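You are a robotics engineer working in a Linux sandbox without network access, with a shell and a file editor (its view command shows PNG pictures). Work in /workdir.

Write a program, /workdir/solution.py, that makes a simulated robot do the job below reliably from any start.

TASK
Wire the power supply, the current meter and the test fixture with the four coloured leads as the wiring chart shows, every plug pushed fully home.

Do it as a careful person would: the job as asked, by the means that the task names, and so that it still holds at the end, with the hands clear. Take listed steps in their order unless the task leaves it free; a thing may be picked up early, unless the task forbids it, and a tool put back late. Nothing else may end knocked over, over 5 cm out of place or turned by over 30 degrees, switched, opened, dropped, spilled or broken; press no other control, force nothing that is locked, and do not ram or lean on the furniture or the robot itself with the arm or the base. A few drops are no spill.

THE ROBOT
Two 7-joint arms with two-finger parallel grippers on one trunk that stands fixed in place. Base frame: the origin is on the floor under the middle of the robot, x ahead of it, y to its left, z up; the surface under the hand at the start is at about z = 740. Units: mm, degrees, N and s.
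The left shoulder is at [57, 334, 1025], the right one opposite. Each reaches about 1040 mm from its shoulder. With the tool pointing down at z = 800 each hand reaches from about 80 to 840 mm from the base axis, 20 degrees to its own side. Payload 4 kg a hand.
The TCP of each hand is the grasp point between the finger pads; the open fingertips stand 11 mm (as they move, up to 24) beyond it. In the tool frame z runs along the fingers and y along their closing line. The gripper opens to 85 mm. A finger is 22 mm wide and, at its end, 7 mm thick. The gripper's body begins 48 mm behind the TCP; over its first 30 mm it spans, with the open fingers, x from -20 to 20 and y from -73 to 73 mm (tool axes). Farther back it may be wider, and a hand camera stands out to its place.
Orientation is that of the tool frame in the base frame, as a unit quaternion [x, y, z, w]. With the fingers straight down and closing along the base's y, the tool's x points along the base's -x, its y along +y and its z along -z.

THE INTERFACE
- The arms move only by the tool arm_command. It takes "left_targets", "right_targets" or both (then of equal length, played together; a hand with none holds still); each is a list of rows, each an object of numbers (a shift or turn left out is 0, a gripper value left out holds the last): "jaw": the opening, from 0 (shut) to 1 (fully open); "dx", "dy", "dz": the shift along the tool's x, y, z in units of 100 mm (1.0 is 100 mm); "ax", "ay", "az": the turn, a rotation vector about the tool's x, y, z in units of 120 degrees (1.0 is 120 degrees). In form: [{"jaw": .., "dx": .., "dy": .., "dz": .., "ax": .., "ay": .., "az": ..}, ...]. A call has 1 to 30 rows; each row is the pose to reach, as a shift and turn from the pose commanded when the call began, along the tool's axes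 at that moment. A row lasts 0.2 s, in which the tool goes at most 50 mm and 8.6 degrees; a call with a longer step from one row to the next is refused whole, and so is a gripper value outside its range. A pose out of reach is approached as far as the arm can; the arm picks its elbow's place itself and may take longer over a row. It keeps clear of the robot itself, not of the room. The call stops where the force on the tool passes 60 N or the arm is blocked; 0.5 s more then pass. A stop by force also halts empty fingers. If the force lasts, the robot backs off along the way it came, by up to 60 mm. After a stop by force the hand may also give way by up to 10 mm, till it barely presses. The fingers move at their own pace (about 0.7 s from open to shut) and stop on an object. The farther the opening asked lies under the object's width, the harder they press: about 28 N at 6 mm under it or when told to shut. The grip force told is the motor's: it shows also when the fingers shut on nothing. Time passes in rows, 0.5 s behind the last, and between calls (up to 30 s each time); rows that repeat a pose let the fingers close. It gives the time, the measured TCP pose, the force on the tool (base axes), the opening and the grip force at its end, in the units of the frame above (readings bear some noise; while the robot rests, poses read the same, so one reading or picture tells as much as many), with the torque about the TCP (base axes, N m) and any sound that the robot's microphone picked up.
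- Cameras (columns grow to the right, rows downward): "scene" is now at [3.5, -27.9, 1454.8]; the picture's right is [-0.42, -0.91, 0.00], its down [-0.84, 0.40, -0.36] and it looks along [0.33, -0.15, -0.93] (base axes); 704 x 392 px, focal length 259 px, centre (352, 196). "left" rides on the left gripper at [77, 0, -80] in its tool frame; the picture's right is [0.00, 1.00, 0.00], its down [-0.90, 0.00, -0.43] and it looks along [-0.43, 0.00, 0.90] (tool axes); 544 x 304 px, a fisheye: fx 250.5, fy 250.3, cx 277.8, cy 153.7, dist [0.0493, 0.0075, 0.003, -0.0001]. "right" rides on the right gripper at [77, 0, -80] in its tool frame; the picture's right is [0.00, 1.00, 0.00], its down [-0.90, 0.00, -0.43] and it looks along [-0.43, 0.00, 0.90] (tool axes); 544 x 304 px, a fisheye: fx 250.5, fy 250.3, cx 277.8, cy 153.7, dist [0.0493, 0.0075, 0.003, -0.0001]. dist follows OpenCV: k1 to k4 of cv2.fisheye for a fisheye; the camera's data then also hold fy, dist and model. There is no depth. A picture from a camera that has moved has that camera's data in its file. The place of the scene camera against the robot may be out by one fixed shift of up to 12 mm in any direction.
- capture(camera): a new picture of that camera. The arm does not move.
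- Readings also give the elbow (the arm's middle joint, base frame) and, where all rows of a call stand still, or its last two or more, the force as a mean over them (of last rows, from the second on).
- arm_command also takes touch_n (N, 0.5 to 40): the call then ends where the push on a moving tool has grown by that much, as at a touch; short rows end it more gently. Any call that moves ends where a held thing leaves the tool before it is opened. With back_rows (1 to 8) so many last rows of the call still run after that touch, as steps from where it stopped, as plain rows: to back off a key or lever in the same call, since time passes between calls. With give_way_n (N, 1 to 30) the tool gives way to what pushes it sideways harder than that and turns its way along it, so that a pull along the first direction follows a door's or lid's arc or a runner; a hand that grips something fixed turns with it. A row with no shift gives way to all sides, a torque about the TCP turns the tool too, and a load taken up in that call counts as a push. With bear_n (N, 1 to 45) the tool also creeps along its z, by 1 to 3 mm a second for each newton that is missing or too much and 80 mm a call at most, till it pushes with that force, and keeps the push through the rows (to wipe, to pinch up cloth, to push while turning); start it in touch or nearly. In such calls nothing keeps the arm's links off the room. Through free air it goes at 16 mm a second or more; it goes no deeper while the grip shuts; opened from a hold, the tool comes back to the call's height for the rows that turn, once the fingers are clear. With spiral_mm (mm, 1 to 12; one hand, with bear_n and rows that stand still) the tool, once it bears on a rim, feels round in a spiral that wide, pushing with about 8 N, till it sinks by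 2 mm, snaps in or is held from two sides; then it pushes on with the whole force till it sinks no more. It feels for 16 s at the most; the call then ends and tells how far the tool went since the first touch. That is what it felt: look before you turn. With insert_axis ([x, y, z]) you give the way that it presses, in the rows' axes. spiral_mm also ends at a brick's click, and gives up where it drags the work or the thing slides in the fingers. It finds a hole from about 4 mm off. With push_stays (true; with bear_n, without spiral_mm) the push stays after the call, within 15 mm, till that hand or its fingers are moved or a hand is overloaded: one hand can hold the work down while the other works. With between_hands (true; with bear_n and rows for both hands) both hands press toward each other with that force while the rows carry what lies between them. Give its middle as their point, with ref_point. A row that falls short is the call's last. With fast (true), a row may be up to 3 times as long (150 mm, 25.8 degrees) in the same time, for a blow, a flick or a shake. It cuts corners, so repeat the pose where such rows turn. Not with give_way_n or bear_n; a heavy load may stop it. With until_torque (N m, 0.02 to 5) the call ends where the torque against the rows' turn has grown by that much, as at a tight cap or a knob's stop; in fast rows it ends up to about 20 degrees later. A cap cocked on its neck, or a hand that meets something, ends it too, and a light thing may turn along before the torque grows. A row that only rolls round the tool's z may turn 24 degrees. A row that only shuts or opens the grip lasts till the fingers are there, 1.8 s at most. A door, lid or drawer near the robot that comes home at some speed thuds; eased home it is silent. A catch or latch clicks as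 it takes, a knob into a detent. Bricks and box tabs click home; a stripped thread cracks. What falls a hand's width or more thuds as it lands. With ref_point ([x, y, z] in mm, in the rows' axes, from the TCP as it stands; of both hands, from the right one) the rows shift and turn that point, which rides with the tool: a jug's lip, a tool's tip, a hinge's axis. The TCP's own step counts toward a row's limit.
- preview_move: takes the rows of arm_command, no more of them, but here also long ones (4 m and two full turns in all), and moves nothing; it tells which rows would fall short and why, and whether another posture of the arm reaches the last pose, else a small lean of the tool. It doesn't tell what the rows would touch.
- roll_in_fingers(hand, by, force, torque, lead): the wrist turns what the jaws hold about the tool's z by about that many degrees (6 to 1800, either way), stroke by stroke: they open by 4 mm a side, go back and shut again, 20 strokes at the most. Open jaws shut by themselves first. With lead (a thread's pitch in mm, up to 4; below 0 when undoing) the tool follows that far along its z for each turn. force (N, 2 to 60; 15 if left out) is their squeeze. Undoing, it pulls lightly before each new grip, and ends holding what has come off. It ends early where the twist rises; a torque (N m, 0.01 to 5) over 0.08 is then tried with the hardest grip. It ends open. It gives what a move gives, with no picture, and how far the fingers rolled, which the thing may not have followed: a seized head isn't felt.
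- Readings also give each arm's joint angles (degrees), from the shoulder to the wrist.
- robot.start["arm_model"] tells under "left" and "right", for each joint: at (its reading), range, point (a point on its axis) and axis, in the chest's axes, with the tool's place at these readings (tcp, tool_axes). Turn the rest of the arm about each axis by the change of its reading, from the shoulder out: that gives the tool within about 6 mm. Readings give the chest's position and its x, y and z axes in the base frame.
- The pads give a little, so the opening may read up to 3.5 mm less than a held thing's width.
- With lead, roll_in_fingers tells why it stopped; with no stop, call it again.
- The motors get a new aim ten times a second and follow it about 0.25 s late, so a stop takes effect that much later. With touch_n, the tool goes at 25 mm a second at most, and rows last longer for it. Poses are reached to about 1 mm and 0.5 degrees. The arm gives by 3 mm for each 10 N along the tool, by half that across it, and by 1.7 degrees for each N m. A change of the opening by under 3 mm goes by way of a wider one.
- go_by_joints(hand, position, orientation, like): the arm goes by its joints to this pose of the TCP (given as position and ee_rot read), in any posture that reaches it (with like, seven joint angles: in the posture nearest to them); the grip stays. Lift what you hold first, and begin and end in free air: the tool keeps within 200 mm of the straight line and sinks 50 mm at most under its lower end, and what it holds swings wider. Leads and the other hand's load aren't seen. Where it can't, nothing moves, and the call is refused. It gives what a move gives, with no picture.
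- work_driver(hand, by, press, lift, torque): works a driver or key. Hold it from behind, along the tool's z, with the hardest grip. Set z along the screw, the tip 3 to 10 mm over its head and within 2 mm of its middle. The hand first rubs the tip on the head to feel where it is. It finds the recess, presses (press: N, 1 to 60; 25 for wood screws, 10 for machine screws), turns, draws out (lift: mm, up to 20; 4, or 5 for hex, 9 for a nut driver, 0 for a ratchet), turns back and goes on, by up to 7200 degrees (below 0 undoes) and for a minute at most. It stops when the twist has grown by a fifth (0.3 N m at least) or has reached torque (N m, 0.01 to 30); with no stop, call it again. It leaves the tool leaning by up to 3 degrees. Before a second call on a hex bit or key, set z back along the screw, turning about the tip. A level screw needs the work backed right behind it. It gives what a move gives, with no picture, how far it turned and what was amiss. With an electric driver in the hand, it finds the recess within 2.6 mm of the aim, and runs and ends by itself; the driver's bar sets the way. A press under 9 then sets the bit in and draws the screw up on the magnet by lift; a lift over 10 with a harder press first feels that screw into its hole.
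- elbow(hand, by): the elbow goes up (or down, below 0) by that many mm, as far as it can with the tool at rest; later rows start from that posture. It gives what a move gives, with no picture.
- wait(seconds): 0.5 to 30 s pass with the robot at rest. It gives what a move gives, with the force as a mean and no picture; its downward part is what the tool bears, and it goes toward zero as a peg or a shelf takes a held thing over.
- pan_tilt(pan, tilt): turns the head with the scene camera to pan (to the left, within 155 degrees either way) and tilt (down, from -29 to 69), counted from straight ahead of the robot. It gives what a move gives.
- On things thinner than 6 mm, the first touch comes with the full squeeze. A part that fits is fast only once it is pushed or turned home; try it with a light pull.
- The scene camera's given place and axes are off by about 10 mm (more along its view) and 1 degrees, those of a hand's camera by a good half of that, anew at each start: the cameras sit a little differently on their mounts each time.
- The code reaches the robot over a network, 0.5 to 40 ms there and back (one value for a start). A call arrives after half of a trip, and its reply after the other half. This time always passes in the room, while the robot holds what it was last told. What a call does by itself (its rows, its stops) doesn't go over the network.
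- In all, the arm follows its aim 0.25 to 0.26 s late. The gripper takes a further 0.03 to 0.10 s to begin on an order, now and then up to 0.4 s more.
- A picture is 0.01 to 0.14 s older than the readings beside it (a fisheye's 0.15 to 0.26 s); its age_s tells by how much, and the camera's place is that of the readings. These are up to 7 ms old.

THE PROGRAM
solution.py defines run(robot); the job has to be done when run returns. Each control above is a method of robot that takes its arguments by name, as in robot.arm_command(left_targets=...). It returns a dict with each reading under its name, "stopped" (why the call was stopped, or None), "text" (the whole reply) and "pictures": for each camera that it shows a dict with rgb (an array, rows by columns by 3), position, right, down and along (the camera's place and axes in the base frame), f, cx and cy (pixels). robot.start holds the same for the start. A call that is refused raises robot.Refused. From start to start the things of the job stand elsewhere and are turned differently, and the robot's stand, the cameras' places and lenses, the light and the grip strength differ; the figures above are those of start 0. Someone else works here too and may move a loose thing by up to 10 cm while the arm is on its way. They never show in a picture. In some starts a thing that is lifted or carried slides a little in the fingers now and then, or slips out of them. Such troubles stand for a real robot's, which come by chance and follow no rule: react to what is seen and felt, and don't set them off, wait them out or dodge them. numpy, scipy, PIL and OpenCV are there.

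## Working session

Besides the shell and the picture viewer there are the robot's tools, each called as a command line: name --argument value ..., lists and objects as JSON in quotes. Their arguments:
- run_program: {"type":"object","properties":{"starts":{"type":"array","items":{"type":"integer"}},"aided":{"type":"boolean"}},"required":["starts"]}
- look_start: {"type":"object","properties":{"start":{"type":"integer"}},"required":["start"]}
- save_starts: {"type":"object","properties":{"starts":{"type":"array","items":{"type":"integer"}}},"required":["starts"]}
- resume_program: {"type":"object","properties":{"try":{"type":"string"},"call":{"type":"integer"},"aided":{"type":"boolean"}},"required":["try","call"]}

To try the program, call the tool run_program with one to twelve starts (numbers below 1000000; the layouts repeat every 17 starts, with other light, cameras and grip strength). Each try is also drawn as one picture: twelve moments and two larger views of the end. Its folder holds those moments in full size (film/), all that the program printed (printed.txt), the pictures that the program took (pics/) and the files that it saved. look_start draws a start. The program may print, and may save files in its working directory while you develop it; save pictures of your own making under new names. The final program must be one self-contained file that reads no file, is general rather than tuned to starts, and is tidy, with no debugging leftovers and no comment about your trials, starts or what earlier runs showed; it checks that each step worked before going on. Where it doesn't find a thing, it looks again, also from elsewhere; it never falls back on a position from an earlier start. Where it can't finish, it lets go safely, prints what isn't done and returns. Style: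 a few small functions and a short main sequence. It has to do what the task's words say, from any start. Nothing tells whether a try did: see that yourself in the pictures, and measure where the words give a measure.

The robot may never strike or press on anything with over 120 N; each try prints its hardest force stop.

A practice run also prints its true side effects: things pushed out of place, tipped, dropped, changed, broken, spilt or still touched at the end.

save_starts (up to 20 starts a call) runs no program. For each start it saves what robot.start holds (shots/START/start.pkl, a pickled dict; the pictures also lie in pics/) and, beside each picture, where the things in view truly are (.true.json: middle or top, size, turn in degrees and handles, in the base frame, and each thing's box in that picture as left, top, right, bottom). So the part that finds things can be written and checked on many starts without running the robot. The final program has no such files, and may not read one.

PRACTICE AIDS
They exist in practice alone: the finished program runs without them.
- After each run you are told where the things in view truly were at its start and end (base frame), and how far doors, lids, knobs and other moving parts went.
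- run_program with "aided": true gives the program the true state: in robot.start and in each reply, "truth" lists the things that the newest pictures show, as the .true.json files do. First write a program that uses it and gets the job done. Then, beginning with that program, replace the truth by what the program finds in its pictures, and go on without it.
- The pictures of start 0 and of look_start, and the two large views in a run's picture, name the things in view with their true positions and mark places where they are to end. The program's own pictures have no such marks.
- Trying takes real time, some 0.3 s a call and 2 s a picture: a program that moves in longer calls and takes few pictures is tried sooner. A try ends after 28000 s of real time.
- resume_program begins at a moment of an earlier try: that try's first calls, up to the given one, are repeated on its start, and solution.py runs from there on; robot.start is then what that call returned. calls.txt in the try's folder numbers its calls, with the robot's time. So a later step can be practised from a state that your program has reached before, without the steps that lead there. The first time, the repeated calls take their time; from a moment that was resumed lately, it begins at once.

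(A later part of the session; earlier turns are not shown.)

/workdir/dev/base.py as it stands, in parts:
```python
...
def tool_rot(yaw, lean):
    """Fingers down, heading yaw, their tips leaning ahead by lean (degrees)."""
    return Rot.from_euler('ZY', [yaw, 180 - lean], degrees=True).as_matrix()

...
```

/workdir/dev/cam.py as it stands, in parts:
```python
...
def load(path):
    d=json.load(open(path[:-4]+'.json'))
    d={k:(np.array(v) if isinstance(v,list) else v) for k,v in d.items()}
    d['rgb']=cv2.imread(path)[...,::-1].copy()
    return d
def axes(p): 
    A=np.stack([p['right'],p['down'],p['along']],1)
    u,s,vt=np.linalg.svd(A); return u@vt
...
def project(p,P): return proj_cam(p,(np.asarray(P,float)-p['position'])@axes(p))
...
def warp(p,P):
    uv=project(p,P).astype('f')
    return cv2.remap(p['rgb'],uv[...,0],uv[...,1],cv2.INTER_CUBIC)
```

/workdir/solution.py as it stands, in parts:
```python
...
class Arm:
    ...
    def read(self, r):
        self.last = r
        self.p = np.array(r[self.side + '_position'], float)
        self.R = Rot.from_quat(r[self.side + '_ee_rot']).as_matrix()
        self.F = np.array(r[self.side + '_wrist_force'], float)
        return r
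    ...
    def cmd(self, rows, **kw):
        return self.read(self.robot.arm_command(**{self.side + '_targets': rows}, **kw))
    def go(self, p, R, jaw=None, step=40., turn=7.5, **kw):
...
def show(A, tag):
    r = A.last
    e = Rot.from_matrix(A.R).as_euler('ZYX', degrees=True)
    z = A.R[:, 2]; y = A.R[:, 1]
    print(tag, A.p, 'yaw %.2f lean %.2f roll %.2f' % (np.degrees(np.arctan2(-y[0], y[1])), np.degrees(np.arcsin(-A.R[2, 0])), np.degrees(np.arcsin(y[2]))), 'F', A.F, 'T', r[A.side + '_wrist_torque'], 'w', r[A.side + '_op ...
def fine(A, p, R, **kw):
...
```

View /workdir/tmp/a.png

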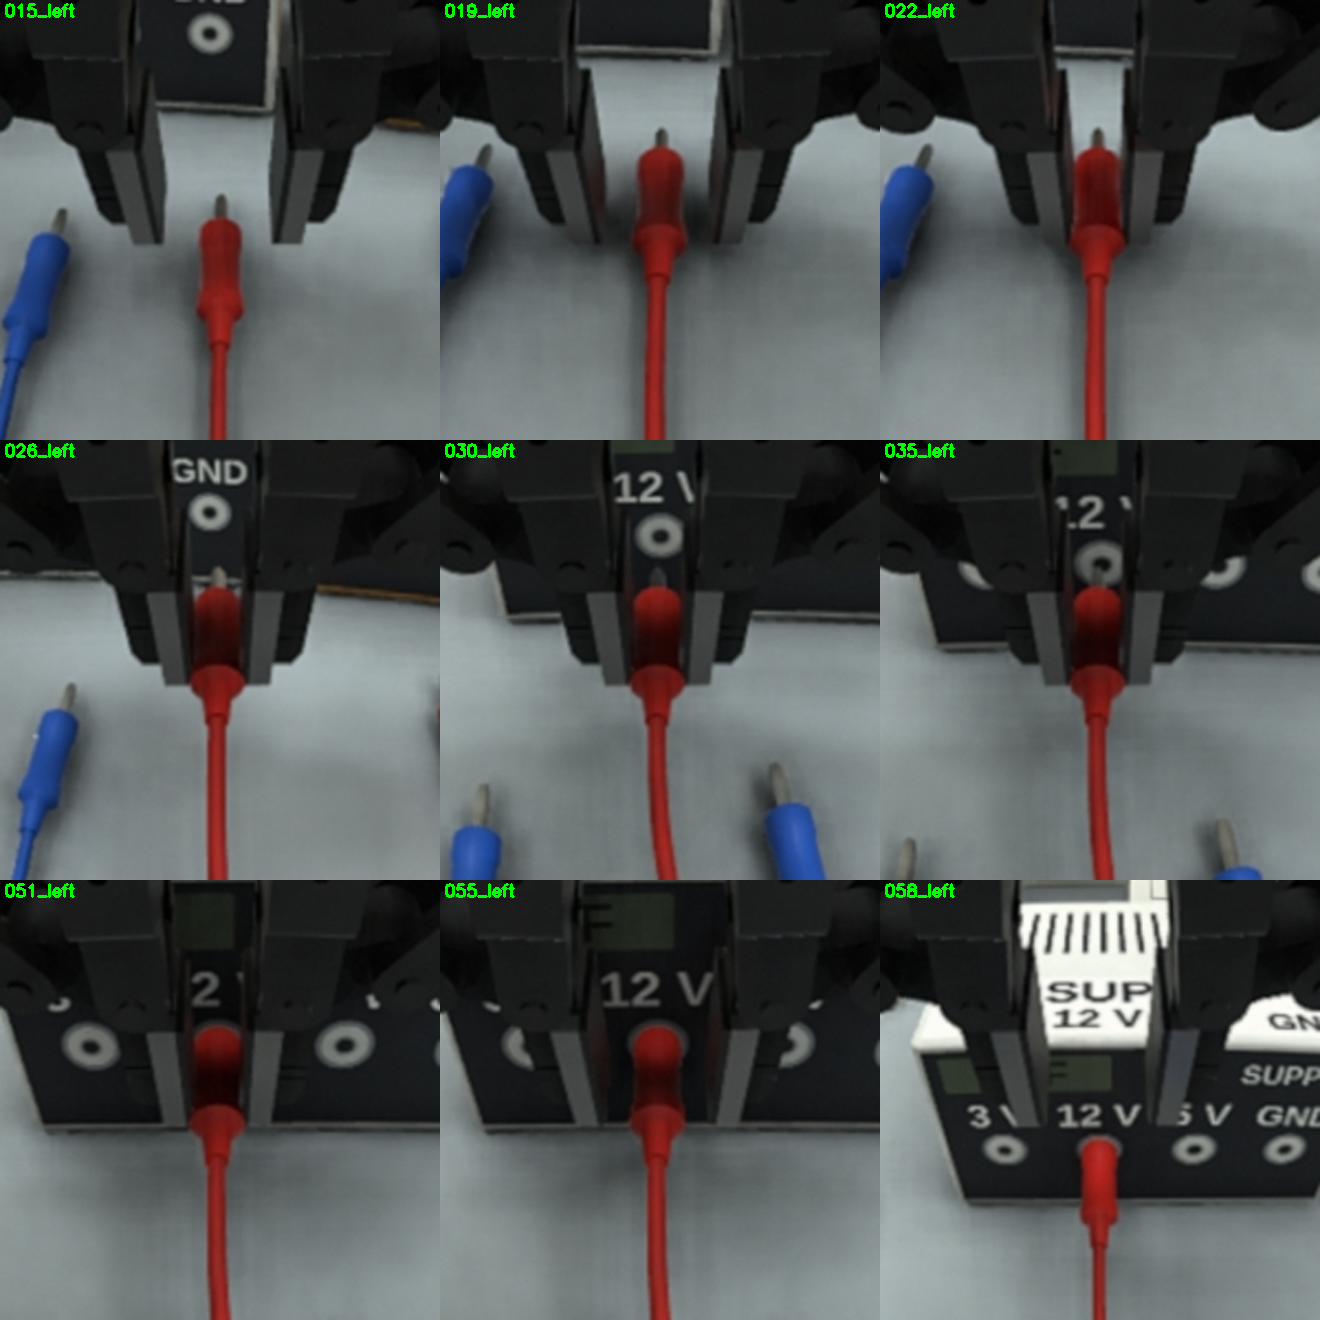

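```bash
cd /workdir; python3 -c "
import pickle
for i in range(17):
    d=pickle.load(open(f'shots/{i}/start.pkl','rb'))
    print(i,d['left_joint angles'],d['left_elbow'],d['right_joint angles'],d['right_elbow'])
"; sed -n 13p runs/004_start15/printed.txt; head -12 runs/004_start15/calls.txt; grep -n stopped runs/004_start15/printed.txt | cut -c 100-600
```

```text
0 [-40.5, 35.8, -78.3, 93.3, 35.5, 80.5, 138.1] [234.7, 495.9, 1370.4] [3.8, 22.7, -36.7, 84.9, 13.7, 77.0, 138.6] [218.3, -326.6, 1415.9]
1 [-52.1, 24.6, -80.1, 83.4, 24.2, 91.8, 153.8] [154.6, 469.5, 1410.6] [-2.2, 19.8, -40.6, 83.4, 12.8, 81.5, 141.4] [200.5, -346.0, 1419.0]
2 [-0.6, 18.9, -37.7, 83.1, 11.6, 81.9, 142.7] [193.9, 339.9, 1423.3] [-0.2, 17.5, -36.3, 79.6, 10.3, 86.2, 144.5] [185.1, -337.2, 1427.5]
3 [23.6, 16.4, 52.6, 87.2, -13.0, 82.8, -150.5] [178.4, 286.0, 1423.9] [45.5, 19.7, -0.4, 75.3, 0.1, 85.0, 134.1] [163.9, -234.5, 1419.3]
4 [7.3, 19.7, -31.4, 75.3, 10.1, 87.8, 142.4] [195.8, 316.9, 1422.8] [-48.0, 30.0, -82.6, 86.8, 29.8, 89.0, 146.1] [188.9, -490.2, 1390.3]
5 [-17.3, 26.3, -48.4, 81.4, 19.6, 81.0, 148.9] [233.2, 392.1, 1404.4] [-7.1, 19.4, -44.3, 87.7, 13.7, 78.5, 141.8] [196.5, -355.1, 1421.2]
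6 [-40.4, 17.7, -75.3, 89.6, 17.2, 86.0, 144.5] [147.2, 418.6, 1424.1] [-0.8, 19.4, -38.8, 82.1, 12.1, 82.8, 142.1] [195.7, -341.5, 1422.7]
7 [-15.6, 20.2, -36.4, 84.7, 12.0, 79.1, 158.6] [193.4, 378.3, 1418.6] [1.5, 17.8, -35.4, 76.4, 10.2, 88.9, 144.2] [184.5, -330.3, 1425.9]
8 [2.7, 20.6, -35.3, 85.1, 12.0, 78.2, 141.2] [205.1, 332.1, 1420.8] [-25.2, 31.0, -64.9, 79.3, 27.8, 86.8, 142.2] [248.0, -428.6, 1389.3]
9 [-22.9, 31.6, -60.5, 83.8, 27.5, 80.5, 141.6] [253.6, 419.8, 1387.0] [11.4, 21.4, -28.0, 77.9, 9.9, 83.1, 141.1] [210.9, -306.1, 1421.8]
10 [-6.3, 30.8, -43.9, 75.8, 20.9, 81.4, 143.5] [269.4, 359.8, 1385.8] [-51.6, 30.1, -86.7, 85.1, 30.1, 92.5, 146.8] [179.4, -498.4, 1391.2]
11 [-13.7, 21.9, -36.2, 85.8, 12.9, 76.5, 156.5] [206.3, 373.4, 1419.8] [-1.6, 31.1, -39.3, 73.5, 19.3, 81.9, 143.8] [273.2, -343.0, 1385.4]
12 [-34.5, 23.1, -60.1, 86.3, 20.1, 82.3, 153.6] [187.2, 425.5, 1414.3] [0.1, 33.0, -39.8, 73.4, 20.6, 80.6, 141.7] [287.9, -330.3, 1381.2]
13 [-19.6, 13.0, -29.7, 85.7, 6.5, 83.1, 169.7] [143.8, 368.2, 1435.6] [1.4, 21.0, -37.8, 84.0, 12.9, 79.3, 140.3] [207.1, -329.3, 1418.2]
14 [-37.6, 26.8, -71.5, 79.8, 25.3, 91.0, 148.6] [201.4, 451.8, 1403.7] [-18.2, 31.5, -55.5, 82.9, 26.0, 79.2, 141.9] [260.9, -406.3, 1385.7]
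15 [134.4, -39.6, 87.4, 89.6, 39.6, 91.9, 133.8] [252.5, 510.0, 1352.7] [-12.4, 17.5, -48.3, 85.6, 13.1, 82.7, 143.8] [178.9, -362.2, 1427.2]
16 [-7.9, 17.8, -24.6, 83.4, 7.4, 80.4, 163.1] [185.9, 351.5, 1427.2] [7.2, 19.8, -31.2, 77.6, 10.2, 85.4, 142.3] [199.1, -317.9, 1423.7]
touch15 [366.3  58.3 764.5] yaw 0.80 lean 1.26 roll -0.12 F [-0.6  0.9 -0.4] T [0.01, 0.02, -0.01] w 11.6 0.1 stopped in row 5 (left hand): the force on the tool changed by as much as was asked; the commanded pose now lies on the row's line, as far along as the tool got None
1 3.3 s arm_command
2 6.1 s arm_command
3 6.8 s arm_command
4 10.6 s arm_command
5 11.3 s arm_command
6 12.0 s arm_command
7 13.5 s arm_command
8 14.2 s arm_command
9 15.2 s arm_command
10 15.9 s arm_command
11 16.9 s wait
12 16.9 s capture
1] w 11.6 0.1 stopped in row 5 (left hand): the force on the tool changed by as much as was asked; the commanded pose now lies on the row's line, as far along as the tool got None
```

View /workdir/runs/004_start15/film.png

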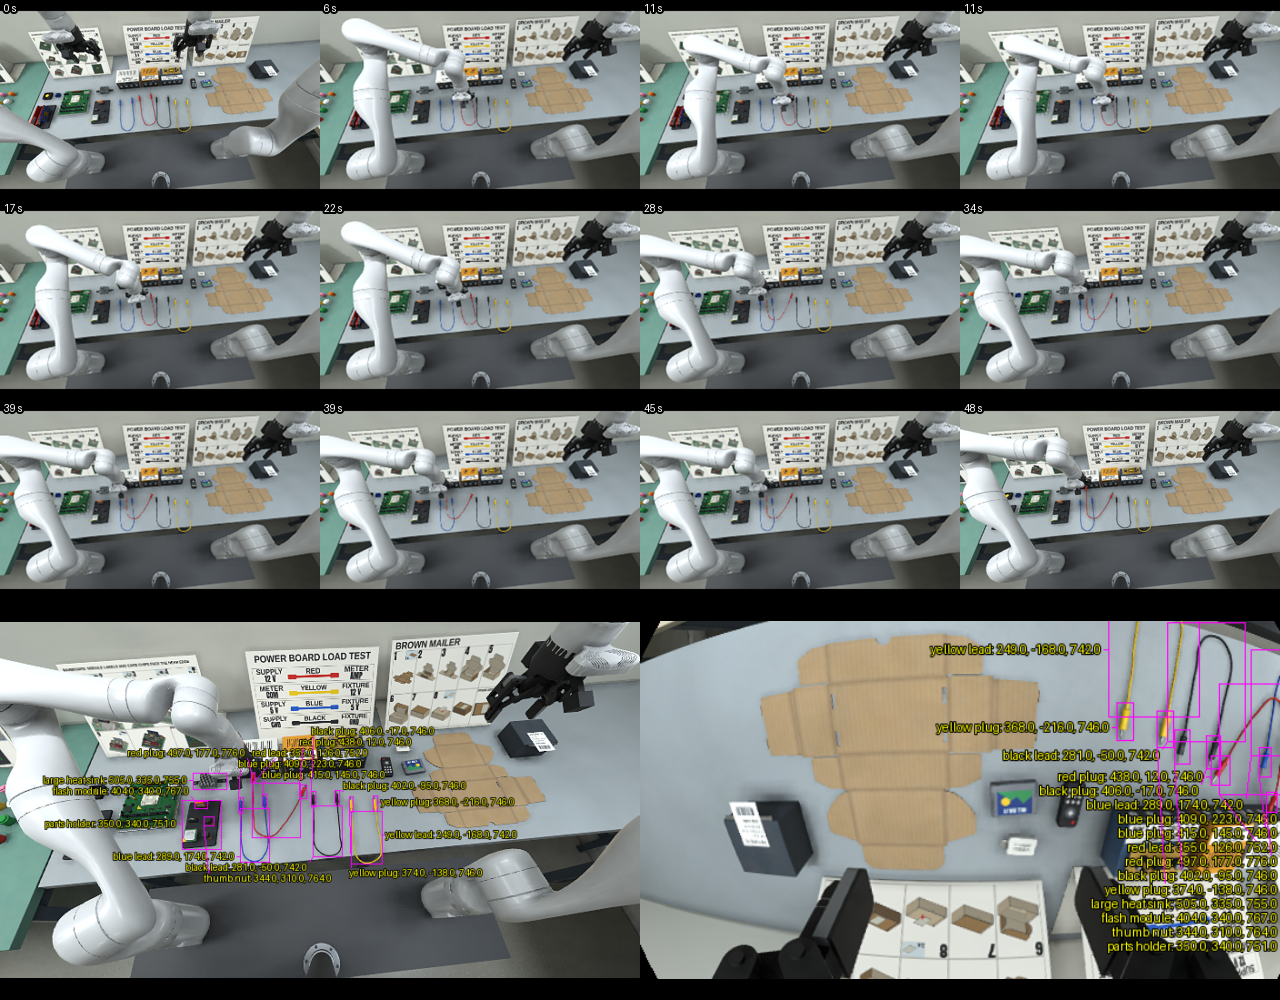

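```bash
cd /workdir; cat > dev/kin.py <<'EOF'
import numpy as np, pickle
from scipy.spatial.transform import Rotation as Rot
from scipy.optimize import least_squares
import sys; sys.path.insert(0,'dev')
from base import tool_rot
np.set_printoptions(precision=0,suppress=True,linewidth=220)
M=pickle.load(open('shots/0/start.pkl','rb'))['arm_model']
def fk(m,q):
    R=np.eye(3); t=np.zeros(3); pts=[]
    for a,p,d in zip(np.array(m['axis']),np.array(m['point']),np.radians(np.array(q)-m['at'])):
        pts.append(R@p+t)
        Q=Rot.from_rotvec(a*d).as_matrix(); t=R@(p-Q@p)+t; R=R@Q
    return R@m['tcp']+t+[0,0,1024.8], R@np.array(m['tool_axes']).T, np.array(pts)+[0,0,1024.8]
def swivel(pts,side):
    s,e,w=pts[1],pts[3],pts[5]; u=(w-s)/np.linalg.norm(w-s); up=np.array([0,0,1.])-u*u[2]; up/=np.linalg.norm(up)
    out=np.cross(up,u)*(1 if side=='left' else -1)
    return np.degrees(np.arctan2((e-s)@out,(e-s)@up))
def ik(side,p,R,psi,q0):
    m=M[side]
    def f(q):
        P,Q,pts=fk(m,q)
        return np.r_[(P-p)/5,Rot.from_matrix(Q@R.T).as_rotvec(degrees=True),swivel(pts,side)-psi]
    r=least_squares(f,q0); return r.x,np.abs(r.fun).max()
if __name__=='__main__':
    for psi in (25,45):
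        print('psi',psi)
        for x,y in [(350,-300),(550,-300),(350,-150),(550,-150),(350,0),(570,0),(400,150),(560,130)]:
            print((x,y),end=' ')
            for yaw in (-80,-40,0,40,80):
                q,e=ik('right',[x,y,768],tool_rot(yaw,15),psi,[-10,50,-50,90,50,60,100])
                print(q[[0,2,3,4,5,6]].astype(int),'!' if e>.5 else '',end='')
            print()
EOF
python3 dev/kin.py
```

```text
psi 25
(350, -300) [ -6 -38 133  69  41   9] [ -8 -38 143  96  36  23] [-19 -38 148 122  30  48] [-33 -38 145 125  16  98] [-38 -38 136  44  12 223] 
(550, -300) [ -6 -31  96  52  52  46] [-11 -33 107  65  39  73] [-19 -34 112  68  26 114] [-25 -33 108  39  22 187] [-25 -32  98  16  35 251] 
(350, -150) [ 18 -35 118  52  47   7] [ 18 -37 128  71  41  25] [ 12 -38 137  95  33  45] [  0 -38 139 111  22  79] [ -7 -38 134  72  11 167] 
(550, -150) [ 11 -29  84  45  60  39] [  8 -31  97  57  47  66] [  1 -33 105  64  33 101] [ -5 -33 105  47  24 161] [ -7 -31  97  19  32 231] 
(350, 0) [ 36 -31  95  40  58  11] [ 37 -33 105  54  50  35] [ 33 -35 116  70  39  59] [ 24 -36 122  81  26  93] [ 17 -35 119  57  17 163] 
(570, 0) [ 28 -26  57  38  73  41] [ 26 -28  73  47  58  70] [ 20 -29  84  51  43 104] [ 14 -30  88  41  33 156] [ 10 -29  81  19  38 218] 
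(400, 150) [ 49 -26  56  33  77  24] [ 48 -27  70  43  65  52] [ 45 -29  84  52  50  81] [ 38 -31  91  52  36 121] [ 32 -30  90  33  31 182] 
(560, 130) [ 45 -21  16  32  93  48] [ 41 -25  46  40  72  74] [ 35 -27  63  44  54 106] [ 29 -28  70  37  42 153] [ 25 -27  65  19  45 210] 
psi 45
(350, -300) [-19 -60 133  76  60   1] [-21 -61 143  93  56  25] [-32 -60 148 109  48  60] [-46 -61 145 105  34 117] [-50 -60 136  73  30 193] 
(550, -300) [-17 -53  96  68  67  36] [-23 -55 107  79  57  66] [-31 -56 112  82  44 106] [-37 -55 108  67  37 165] [-36 -54  98  44  43 227] 
(350, -150) [  5 -57 118  65  63  -4] [  5 -59 128  79  60  19] [  0 -60 136  94  53  47] [-11 -60 139 102  41  90] [-20 -60 133  85  31 155] 
(550, -150) [  2 -51  84  62  72  29] [ -2 -53  96  73  62  57] [ -9 -55 104  79  50  93] [-16 -55 104  71  40 144] [-18 -53  96  49  41 207] 
(350, 0) [ 25 -53  95  57  70   0] [ 25 -55 105  69  66  25] [ 20 -57 115  81  57  53] [ 12 -58 121  89  46  90] [  4 -57 119  78  35 146] 
(570, 0) [ 22 -47  57  56  81  34] [ 17 -49  72  65  70  61] [ 11 -51  84  71  57  95] [  4 -52  87  65  46 141] [  1 -51  81  47  46 200] 
(400, 150) [ 42 -47  55  51  84  15] [ 40 -49  69  61  75  43] [ 35 -51  83  70  63  72] [ 28 -52  91  72  50 110] [ 22 -52  90  60  43 164] 
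(560, 130) [ 43 -42  16  52  96  45] [ 35 -46  46  60  79  68] [ 28 -48  63  65  64  98] [ 21 -49  69  60  52 141] [ 18 -48  64  44  52 196] 
```

```bash
cd /workdir; python3 - <<'EOF'
import sys; sys.path.insert(0,'dev')
from cam import *
def corrected(p,c):
    A=axes(p); B=A@Rot.from_rotvec(c[3:6]*0.01).as_matrix()
    return dict(p,position=p['position']+A@c[:3],right=B[:,0],down=B[:,1],along=B[:,2])
tiles=[]; tops=[]
for s in (1,3,4,8):
    log=pickle.load(open(f'runs/003_start{s}/log.pkl','rb')); S,c=pickle.load(open(f'tmp/cal{s}.pkl','rb'))
    best={}
    for r,cap in log:
        if cap.get('moving'): continue
        p=corrected(cap['pictures']['right'],c)
        for t in cap['truth']:
            if 'plug' not in t['name']: continue
            C=np.array(t['centre']); a=np.radians(t['yaw']+90); d=np.array([np.cos(a),np.sin(a),0]); v=C-p['position']; D=np.linalg.norm(v); v/=D
            uv=project(p,C)
            if not(40<uv[0]<500 and 40<uv[1]<190): continue
            sc=D/(1-(v@d)**2)**1.5
            if sc<best.get(t['name'],(1e9,))[0]: best[t['name']]=(sc,p,C,d,v)
    row=[]
    for n,(sc,p,C,d,v) in sorted(best.items()):
        n_=np.cross(d,v); n_/=np.linalg.norm(n_)
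        B,A=np.meshgrid(np.arange(-12,12,.2),np.arange(-70,5,.2),indexing='ij')
        im=warp(p,C+(A+23.5)[...,None]*d+B[...,None]*n_)[...,::-1].copy()
        for k in range(0,375,25): cv2.line(im,(k,0),(k,12 if k%50 else 22),(0,255,0),1)
        row.append(im)
    tiles.append(np.hstack(row))
    p=corrected(log[10][1]['pictures']['right'],c)
    X,Y=np.meshgrid(S[5,0]+np.arange(30,-310,-1.),S[5,1]+np.arange(375,-375,-1.),indexing='ij')
    p=corrected(log[11][1]['pictures']['right'],c)
    tops.append(warp(p,np.stack([X,Y,0*X+746],-1))[...,::-1])
cv2.imwrite('tmp/a.png',np.vstack(tiles+[np.hstack(tops[:2]),np.hstack(tops[2:])]))
EOF
```

```text
(no output)
```

View /workdir/tmp/a.png

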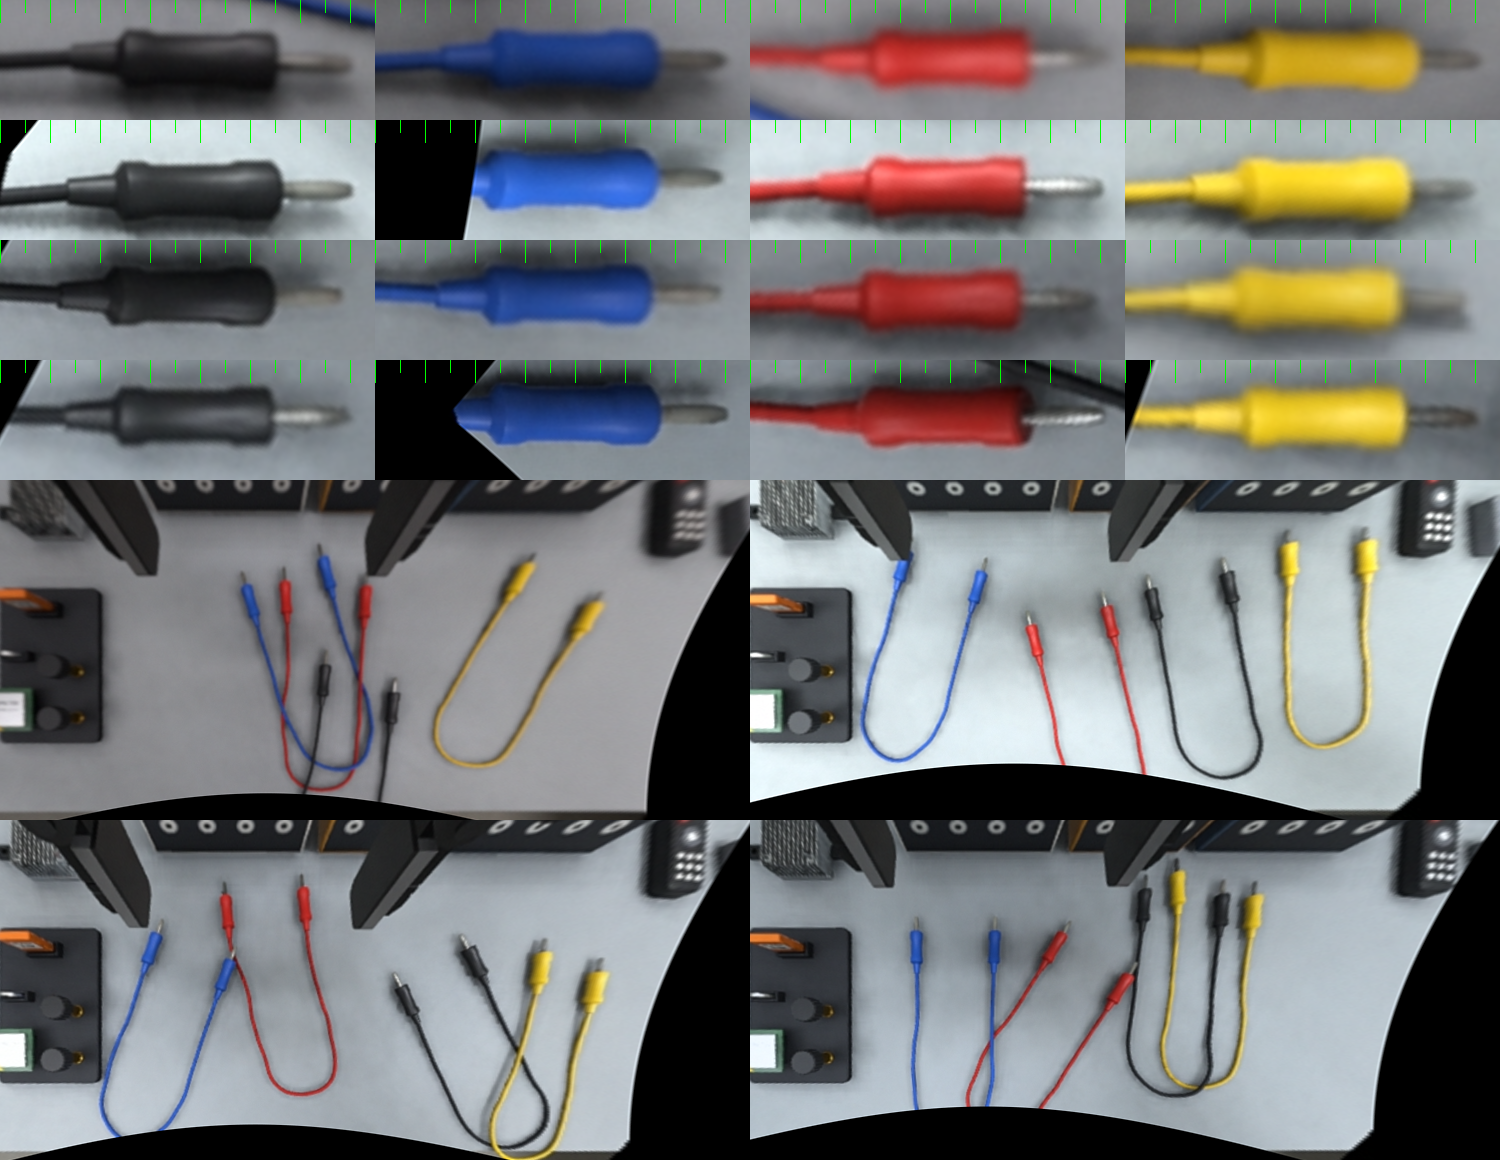

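```bash
cd /workdir; cat > dev/core.py <<'EOF'
import cv2
import numpy as np
from scipy import ndimage
from scipy.optimize import least_squares
from scipy.spatial.transform import Rotation

# The sockets' places along the row of instruments (mm to the left of the meter's COM).
SOCKETS = {
    "supply 3 V": 198, "supply 12 V": 164, "supply 5 V": 130, "supply GND": 96,
    "meter AMP": 34, "meter COM": 0, "meter VOLT": -34,
    "fixture 5 V": -96, "fixture GND": -130, "fixture 12 V": -164, "fixture FAN": -198,
}
CHART = {
    "red": ("supply 12 V", "meter AMP"),
    "yellow": ("meter COM", "fixture 12 V"),
    "blue": ("supply 5 V", "fixture 5 V"),
    "black": ("supply GND", "fixture GND"),
}
TABLE = 740.0
SOCKET_HEIGHT = 35.0
PIN = 15.0
LEAN = 15.0
UP = np.array([0.0, 0.0, 1.0])


def heading(yaw):
    return np.array([np.cos(np.radians(yaw)), np.sin(np.radians(yaw)), 0.0])


def tool_axes(yaw, lean=LEAN):
    """Fingers down and closing across the heading yaw, their tips leaning ahead by lean."""
    return Rotation.from_euler("ZY", [yaw, 180 - lean], degrees=True).as_matrix()


def turn_between(a, b):
    return Rotation.from_matrix(a.T @ b).as_rotvec(degrees=True)


class View:
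    """A hand camera's picture; mount (mm, centiradians) corrects the camera's given place."""

    def __init__(self, picture, mount):
        self.picture = picture
        self.rgb = np.asarray(picture["rgb"], np.float32)
        self.set_mount(mount)

    def set_mount(self, mount):
        given = np.stack([self.picture[k] for k in ("right", "down", "along")], 1)
        self.position = self.picture["position"] + given @ mount[:3]
        self.axes = given @ Rotation.from_rotvec(mount[3:] / 100).as_matrix()

    def project(self, points):
        pic = self.picture
        x, y, z = np.moveaxis((points - self.position) @ self.axes, -1, 0)
        r = np.hypot(x, y) + 1e-9
        angle = np.arctan2(r, z)
        scale = angle * np.polyval(np.r_[pic["dist"][::-1], 1], angle ** 2) / r
        return np.stack([x * scale * pic["f"] + pic["cx"], y * scale * pic["fy"] + pic["cy"]], -1)

    def sample(self, points, image=None):
        """The picture's values at a 2-D array of points; NaN outside the picture."""
        uv = self.project(points).astype(np.float32)
        return cv2.remap(self.rgb if image is None else image, uv, None, cv2.INTER_LINEAR,
                         borderValue=(np.nan,) * 3)


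class Arm:
    def __init__(self, robot, side):
        self.robot, self.side = robot, side
        self.sign = 1 if side == "left" else -1
        self.model = robot.start["arm_model"][side]
        self.chest = np.array(robot.start["chest position"], float)
        self.mount = np.zeros(6)
        self.read(robot.start)

    def read(self, reply):
        self.reply = reply
        self.position = np.array(reply[self.side + "_position"], float)
        self.axes = Rotation.from_quat(reply[self.side + "_ee_rot"]).as_matrix()
        self.force = np.array(reply[self.side + "_wrist_force"], float)
        self.opening = reply[self.side + "_opening"]
        return reply["stopped"]

    def command(self, rows, **options):
        return self.read(self.robot.arm_command(**{self.side + "_targets": rows}, **options))

    def move(self, position, axes=None, step=35.0, **options):
        """Goes straight to a pose; returns why it was stopped, or None."""
        axes = self.axes if axes is None else axes
        shift, turn = self.axes.T @ (position - self.position), turn_between(self.axes, axes)
        count = int(max(np.linalg.norm(shift) / step, np.linalg.norm(turn) / 6)) + 1
        whole = np.r_[shift / 100, turn / 120]
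        rows = [dict(zip(("dx", "dy", "dz", "ax", "ay", "az"), map(float, whole * k / count)))
                for k in range(1, min(count, 30) + 1)]
        stopped = self.command(rows, **options)
        return self.move(position, axes, step, **options) if count > 30 and not stopped else stopped

    def is_at(self, position, axes, mm, degrees):
        return (np.linalg.norm(position - self.position) < mm
                and np.linalg.norm(turn_between(self.axes, axes)) < degrees)

    def settle_at(self, position, axes, mm=0.5):
        for _ in range(4):
            if self.is_at(position, axes, mm, 1.0) or self.move(position, axes):
                break
        return self.is_at(position, axes, 2.0, 2.0)

    def grip(self, width):
        self.command([{"jaw": width / 85}])

    def look(self):
        self.read(self.robot.wait(seconds=0.5))
        return View(self.robot.capture(camera=self.side)["pictures"][self.side], self.mount)

    def forward(self, joints):
        """The tool's place and axes, and a point of each joint, at these joint angles."""
        turn, shift, points = np.eye(3), self.chest, []
        change = np.radians(joints - self.model["at"])[:, None] * self.model["axis"]
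        for point, step in zip(np.array(self.model["point"]), Rotation.from_rotvec(change).as_matrix()):
            points.append(turn @ point + shift)
            turn, shift = turn @ step, shift + turn @ (point - step @ point)
        return turn @ self.model["tcp"] + shift, turn @ np.array(self.model["tool_axes"]).T, points

    def posture(self, position, axes):
        """Joint angles for a pose with the elbow up and out, and their margin (degrees) to any limit."""
        def misfit(joints):
            tcp, tool, points = self.forward(joints)
            upper, line = points[3] - points[1], points[5] - points[1]
            out = np.cross(UP, line) / np.linalg.norm(line[:2])
            swivel = np.arctan2(self.sign * upper @ out, upper @ np.cross(line, out) / np.linalg.norm(line))
            return np.r_[(tcp - position) / 2, turn_between(axes, tool), np.degrees(swivel) - 40]

        fit = least_squares(misfit, [0.0, 50, -50, 90, 60, 55, 90], max_nfev=30, xtol=1e-4)
        low, high = np.array(self.model["range"]).T
        low[3], low[5] = 20, 10
        return fit.x, min(np.min(fit.x - low), np.min(high - fit.x)) - 10 * np.abs(fit.fun).max()

    def travel(self, position, axes):
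        """Goes through free air to a pose, and arrives with the elbow up and out."""
        like = self.posture(position, axes)[0]
        self.read(self.robot.go_by_joints(hand=self.side, position=position.tolist(), like=like.tolist(),
                                          orientation=Rotation.from_matrix(axes).as_quat().tolist()))

    def park(self):
        self.travel(np.array([420.0, self.sign * 480, 1020]), tool_axes(0, 0))


def ring_scores(view, x, y):
    """How much each place at the sockets' height looks like a light ring round a dark hole."""
    grey = np.log(view.rgb.mean(2) + 10)

    def circle(radius, count):
        return np.stack([view.sample(np.stack([x, y + radius * np.cos(a), 0 * x + TABLE + SOCKET_HEIGHT + radius * np.sin(a)], -1), grey)
                         for a in np.arange(count) * 2 * np.pi / count])

    hole, ring, panel = circle(0, 1)[0], circle(5, 8), circle(10.5, 8)
    score = np.minimum(ring.min(0) - np.sort(panel, 0)[-2], 3 * (ring.mean(0) - hole))
    return np.clip(np.nan_to_num(score), 0, 0.5)


def row_points(row):
    """The sockets' middles for a row at (x, y, z, yaw)."""
    return row[:3] + np.outer(list(SOCKETS.values()), heading(row[3] + 90))


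def find_row(view):
    """The rough place of the row of sockets, or None."""
    x, y = np.meshgrid(np.arange(400, 760, 2.0), np.arange(-450, 450, 1.0), indexing="ij")
    score = ndimage.maximum_filter(ring_scores(view, x, y), (5, 9))
    best = (0, None)
    for yaw in np.arange(-15, 15.1, 1.0):
        steps = np.round(row_points(np.array([0, 0, 0, yaw]))[:, :2] / [2, 1]).astype(int)
        total = ndimage.uniform_filter(sum(np.roll(score, -step, (0, 1)) for step in steps), (3, 5))
        peak = np.unravel_index(total.argmax(), total.shape)
        if total[peak] > best[0]:
            best = (total[peak], np.array([x[peak], y[peak], TABLE + SOCKET_HEIGHT, yaw]))
    return best[1] if best[0] > 0.5 * 8.2 else None


def ring_pixel(view, middle, yaw, reach):
    """The pixel of the ring that lies within reach (mm) of middle, or None."""
    def patch(half):
        return np.meshgrid(*[np.arange(-4 * half, 4 * half + 1) / 4] * 2)

    radius = np.hypot(*patch(11))
    ring = cv2.GaussianBlur(np.float32((radius > 2.8) & (radius < 7.4)), (0, 0), 3)
    across, up = patch(11 + reach)
    seen = view.sample(middle + across[..., None] * heading(yaw + 90) + up[..., None] * UP).mean(2)
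    match = cv2.matchTemplate(np.nan_to_num(seen), ring, cv2.TM_CCOEFF_NORMED)
    if match.max() < 0.88:
        return None
    i, j = np.array(ndimage.center_of_mass(np.maximum(match - match.max() + 0.05, 0))) / 4 - reach
    return view.project(middle + j * heading(yaw + 90) + i * UP)


def fit_row(arms, views, row):
    """Fits the row's place and both cameras' mounts to the rings in the views; None if they disagree."""
    def misfit(values):
        for arm, mount in zip(arms, values[4:].reshape(2, 6)):
            arm.mount = mount.copy()
            for view in views[arm]:
                view.set_mount(mount)
        points = row_points(values[:4])
        return np.concatenate([view.project(points[k]) - pixel for view, k, pixel in rings] + [values[4:] / 50])

    values = np.r_[row, arms[0].mount, arms[1].mount]
    for reach in (14, 6, 3):
        rings = [(view, k, ring_pixel(view, point, values[3], reach))
                 for arm in arms for view in views[arm] for k, point in enumerate(row_points(values[:4]))]
        rings = [ring for ring in rings if ring[2] is not None]
        if len(rings) < 40:
            return None
        values = least_squares(misfit, values, loss="soft_l1", f_scale=0.3).x
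        error = np.median(np.abs(misfit(values)))
    print("row", values.round(2), len(rings), error)
    return values[:4] if error < 0.4 else None


def locate_sockets(arms):
    """Finds the row of sockets and, by looking at it from several sides, each camera's mount."""
    row = None
    for x, y in ((400, 0), (450, -100), (350, 100)):
        arms[1].travel(np.array([x, y, 930.0]), tool_axes(0, 30))
        row = find_row(arms[1].look())
        if row is not None:
            break
    views = {}
    for arm in arms[::-1]:
        views[arm] = []
        for back, out, up, yaw, lean in ((110, 60, 100, 0, 30), (70, -20, 55, 20, 32), (65, 130, 55, -25, 28), (15, 60, 125, 15, 8), (120, 20, 150, -10, -5)):
            position = row[:3] - back * heading(row[3]) + arm.sign * out * heading(row[3] + 90) + up * UP
            axes = tool_axes(row[3] + arm.sign * yaw, lean)
            arm.move(position, axes) if views[arm] else arm.travel(position, axes)
            views[arm].append(arm.look())
        arm.park()
    return fit_row(arms, views, row)
EOF
cat dev/core.py > solution.py; cat >> solution.py <<'EOF'

import pickle
np.set_printoptions(precision=1, suppress=True, linewidth=200)
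LOG = []
OUT = open('out.txt', 'w')
def say(*a):
    print(*a, file=OUT, flush=True)
class Spy:
    def __init__(self, robot):
        self.r = robot; self.start = robot.start; self.Refused = robot.Refused; self.n = 0; self.truth = {}
    def __getattr__(self, name):
        def f(**kw):
            r = getattr(self.r, name)(**kw); self.n += 1
            extra = [l for l in r['text'].split('\n') if not l.startswith(('time', 'left_', 'right_', 'chest', 'head', 'left joints', 'right joints', 'taken'))]
            if extra: say('   #', self.n, name, extra)
            self.last = r
            return r
        return f
def snap(arm, tag, **info):
    v = arm.look(); t = arm.robot.last['truth']
    pic = dict(v.picture); pic['rgb'] = cv2.imencode('.png', np.asarray(pic['rgb']))[1]
    LOG.append(dict(tag=tag, n=arm.robot.n, pic=pic, mount=arm.mount, truth=t, p=arm.position, R=arm.axes, w=arm.opening, **info))
    return [dict(colour=x['name'].split()[0], c=np.array(x['centre']), yaw=(x['yaw'] + 270) % 360 - 180, tilt=x['tilt']) for x in t if x['name'].endswith(' plug')]
def nearest(pl, colour, c):
    pl = [p for p in pl if p['colour'] == colour]
    return min(pl, key=lambda p: np.linalg.norm(p['c'] - c)) if pl else None
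def grasp_pose(p):
    R = tool_axes(p['yaw']); g = p['c'] - 9 * heading(p['yaw']) - 24 * R[:, 2]; g[2] = 740 + 26.8
    return g, R
def run(robot):
    robot = Spy(robot)
    try: main(robot)
    finally: pickle.dump(LOG, open('log.pkl', 'wb'))
def main(robot):
    arms = [Arm(robot, 'left'), Arm(robot, 'right')]
    for a in arms: a.park()
    row = locate_sockets(arms)
    LOG.append(dict(tag='row', row=row))
    S = dict(zip(SOCKETS, row_points(row)))
    arm = arms[1]
    for it in range(12):
        pl = []
        for y in (130, -130)[::arm.sign]:
            pos = row[:3] + [-70, y, 190]
            arm.grip(85)
            arm.move(pos, tool_axes(0, -15)) if pl else arm.travel(pos, tool_axes(0, -15))
            for p in snap(arm, 'survey'):
                if not any(np.linalg.norm(p['c'] - q['c']) < 5 for q in pl): pl.append(p)
        done = [n for c in CHART for n in CHART[c] if any(p['colour'] == c and np.linalg.norm(p['c'] - S[n] + [8, 0, 0]) < 5 for p in pl)]
        loose = [p for p in pl if not any(np.linalg.norm(p['c'] - S[n] + [8, 0, 0]) < 5 for n in S)]
        say('survey', robot.n, len(done), [(p['colour'], (p['c'] - row[:3] + [0, 0, 35]).round().astype(int).tolist(), p['yaw'], p['tilt']) for p in loose])
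        opts = [(abs(p['c'][1] - S[n][1]) + 0.5 * (row[0] - p['c'][0]), k, n) for k, p in enumerate(loose) for n in CHART[p['colour']] if n not in done]
        if not opts: break
        _, k, name = min(opts); p = loose[k]; col = p['colour']
        g, R = grasp_pose(p)
        mar = [min(a.posture(g, R)[1], a.posture(S[name] + [-25, 0, 22], tool_axes(0))[1]) for a in arms]
        new = arms[int(np.argmax(mar))] if mar[arms.index(arm)] < 20 else arm
        if new is not arm: arm.park(); arm = new
        say('take', col, name, arm.side, np.array(mar))
        arm.travel(g + [0, 0, 130], R); arm.grip(26)
        arm.move(g + [0, 0, 55], R)
        q = nearest(snap(arm, 'hover', colour=col), col, p['c'])
        if q is None or np.linalg.norm(q['c'] - p['c']) > 10:
            say('moved', q); arm.move(arm.position + [0, 0, 80]); continue
        g, R = grasp_pose(q)
        arm.settle_at(g + [0, 0, 18], R)
        arm.move(g, R, step=2, touch_n=4); arm.settle_at(g, R) if not arm.reply['stopped'] else 0
        snap(arm, 'down', colour=col)
        arm.grip(0)
        say(' shut', arm.position - g, arm.opening, arm.force)
        def inhand(tag):
            q = nearest(snap(arm, tag, colour=col, socket=S[name]), col, arm.position + 22 * arm.axes[:, 2])
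            rel = arm.axes.T @ (q['c'] - arm.position)
            say('  ', tag, robot.n, rel, q['yaw'], q['tilt'], arm.opening, arm.force, np.array(arm.reply[arm.side + '_joint angles']).astype(int))
            return q
        arm.move(arm.position + [0, 0, 55], step=15); q = inhand('lift')
        tip = arm.axes.T @ (q['c'] + 23.5 * heading(q['yaw']) - arm.position)
        R = tool_axes(row[3])
        if arm.opening > 8:
            arm.move(S[name] + [-25, 0, 28] - R @ tip, R, step=20); q = inhand('carried')
        if arm.opening > 8:
            tip = arm.axes.T @ (q['c'] + 23.5 * heading(q['yaw']) - arm.position)
            arm.move(S[name] + [-6, 0, 0] - R @ tip, R, step=10)
            arm.settle_at(S[name] + [-6, 0, 0] - R @ tip, R); q = inhand('front')
        if arm.opening > 8:
            depth = lambda: (arm.position + arm.axes @ tip - S[name])[0]
            arm.move(arm.position + [11, 0, 0], step=1, touch_n=6); say('   first', depth().round(1), arm.force)
            if depth() > 3:
                arm.move(arm.position + [15, 0, 0], step=1, touch_n=14); say('   second', depth().round(1), arm.force)
            else:
                v = arm.axes.T @ heading(row[3])
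                arm.command([{}] * 2, bear_n=18, spiral_mm=5, insert_axis=v.tolist()); say('   spiral', depth().round(1), arm.force)
            inhand('home')
        arm.grip(24)
        arm.move(arm.position + [-10, 0, 45], step=15)
        q = nearest(snap(arm, 'after', colour=col, socket=S[name]), col, S[name]); say('   after', q and q['c'] - S[name])
        arm.move(arm.position + [-20, 0, 70])
    arm.park()
    print('done', len(done), 'rounds', it)
EOF
```

```text
(no output)
```

run_program --starts '[15]' --aided true

```text
start 15: the program ran to its end; ended at 536 s after 435 calls; force stops 0; side effects: none; picture: runs/005_start15/film.png
truly, at the start (base frame, mm): blue lead middle [289.0, 174.0, 742.0]; blue plug middle [409.0, 223.0, 746.0], turned -85.0 degrees; blue plug middle [415.0, 145.0, 746.0], turned -85.0 degrees; red lead middle [308.0, 43.0, 742.0]; red plug middle [426.0, 96.0, 746.0], turned -83.0 degrees; red plug middle [435.0, 18.0, 746.0], turned -83.0 degrees; black lead middle [281.0, -50.0, 742.0]; black plug middle [406.0, -17.0, 746.0], turned -93.0 degrees; black plug middle [402.0, -95.0, 746.0], turned -93.0 degrees; yellow lead middle [249.0, -168.0, 742.0]; yellow plug middle [374.0, -138.0, 746.0], turned -94.0 degrees; yellow plug middle [368.0, -216.0, 746.0], turned -94.0 degrees; flash module middle [404.0, 340.0, 767.0], turned -90.0 degrees; large heat sink middle [505.0, 335.0, 755.0], turned -90.0 degrees; thumb nut middle [344.0, 310.0, 764.0], turned -90.0 degrees; clock cell middle [358.0, 366.0, 758.0], turned -90.0 degrees
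truly, at the end (base frame, mm): blue lead middle [393.0, 33.0, 765.0]; blue plug middle [497.0, -83.0, 776.0], turned -90.0 degrees; blue plug middle [497.0, 143.0, 776.0], turned -90.0 degrees; red lead middle [390.0, 74.0, 760.0]; red plug middle [496.0, 177.0, 776.0], turned -90.0 degrees; red plug middle [497.0, 47.0, 776.0], turned -90.0 degrees; black lead middle [403.0, -16.0, 772.0]; black plug middle [497.0, 109.0, 776.0], turned -90.0 degrees; black plug middle [497.0, -117.0, 776.0], turned -91.0 degrees; yellow lead middle [398.0, -68.0, 764.0]; yellow plug middle [498.0, -151.0, 776.0], turned -90.0 degrees; yellow plug middle [497.0, 13.0, 776.0], turned -90.0 degrees; mainboard middle [435.0, 515.0, 762.0], turned -90.0 degrees; brown mailer left back ear middle [446.0, -456.0, 741.0], turned to 0.0 degrees (shut 90.0, open 0.0); brown mailer left outer wall middle [364.0, -447.0, 741.0], turned to -0.0 degrees (shut 90.0, open 0.0); flash module middle [404.0, 340.0, 767.0], turned -90.0 degrees
truly, parts that move: brown mailer left back ear turns from 90 (shut) to 0 (open) degrees: 0 at the start, 0 to 0 on the way, 0 at the end; brown mailer left outer wall turns from 90 (shut) to 0 (open) degrees: -0 at the start, -0 to -0 on the way, -0 at the end; brown mailer left wall top turns from 90 (shut) to 0 (open) degrees: 0 at the start, 0 to 0 on the way, 0 at the end; brown mailer back wall turns from 90 (shut) to 0 (open) degrees: -0 at the start, -0 to -0 on the way, -0 at the end; brown mailer left inner wall turns from 90 (shut) to 0 (open) degrees: 0 at the start, 0 to 0 on the way, 0 at the end
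row [504.7  12.4 775.1   0.2  -2.    7.1  -6.4  -0.2   0.9   0.4  -3.8  -2.7   0.6   0.    0.    0.2] 94 0.12481358401817033
done 8 rounds 9
```

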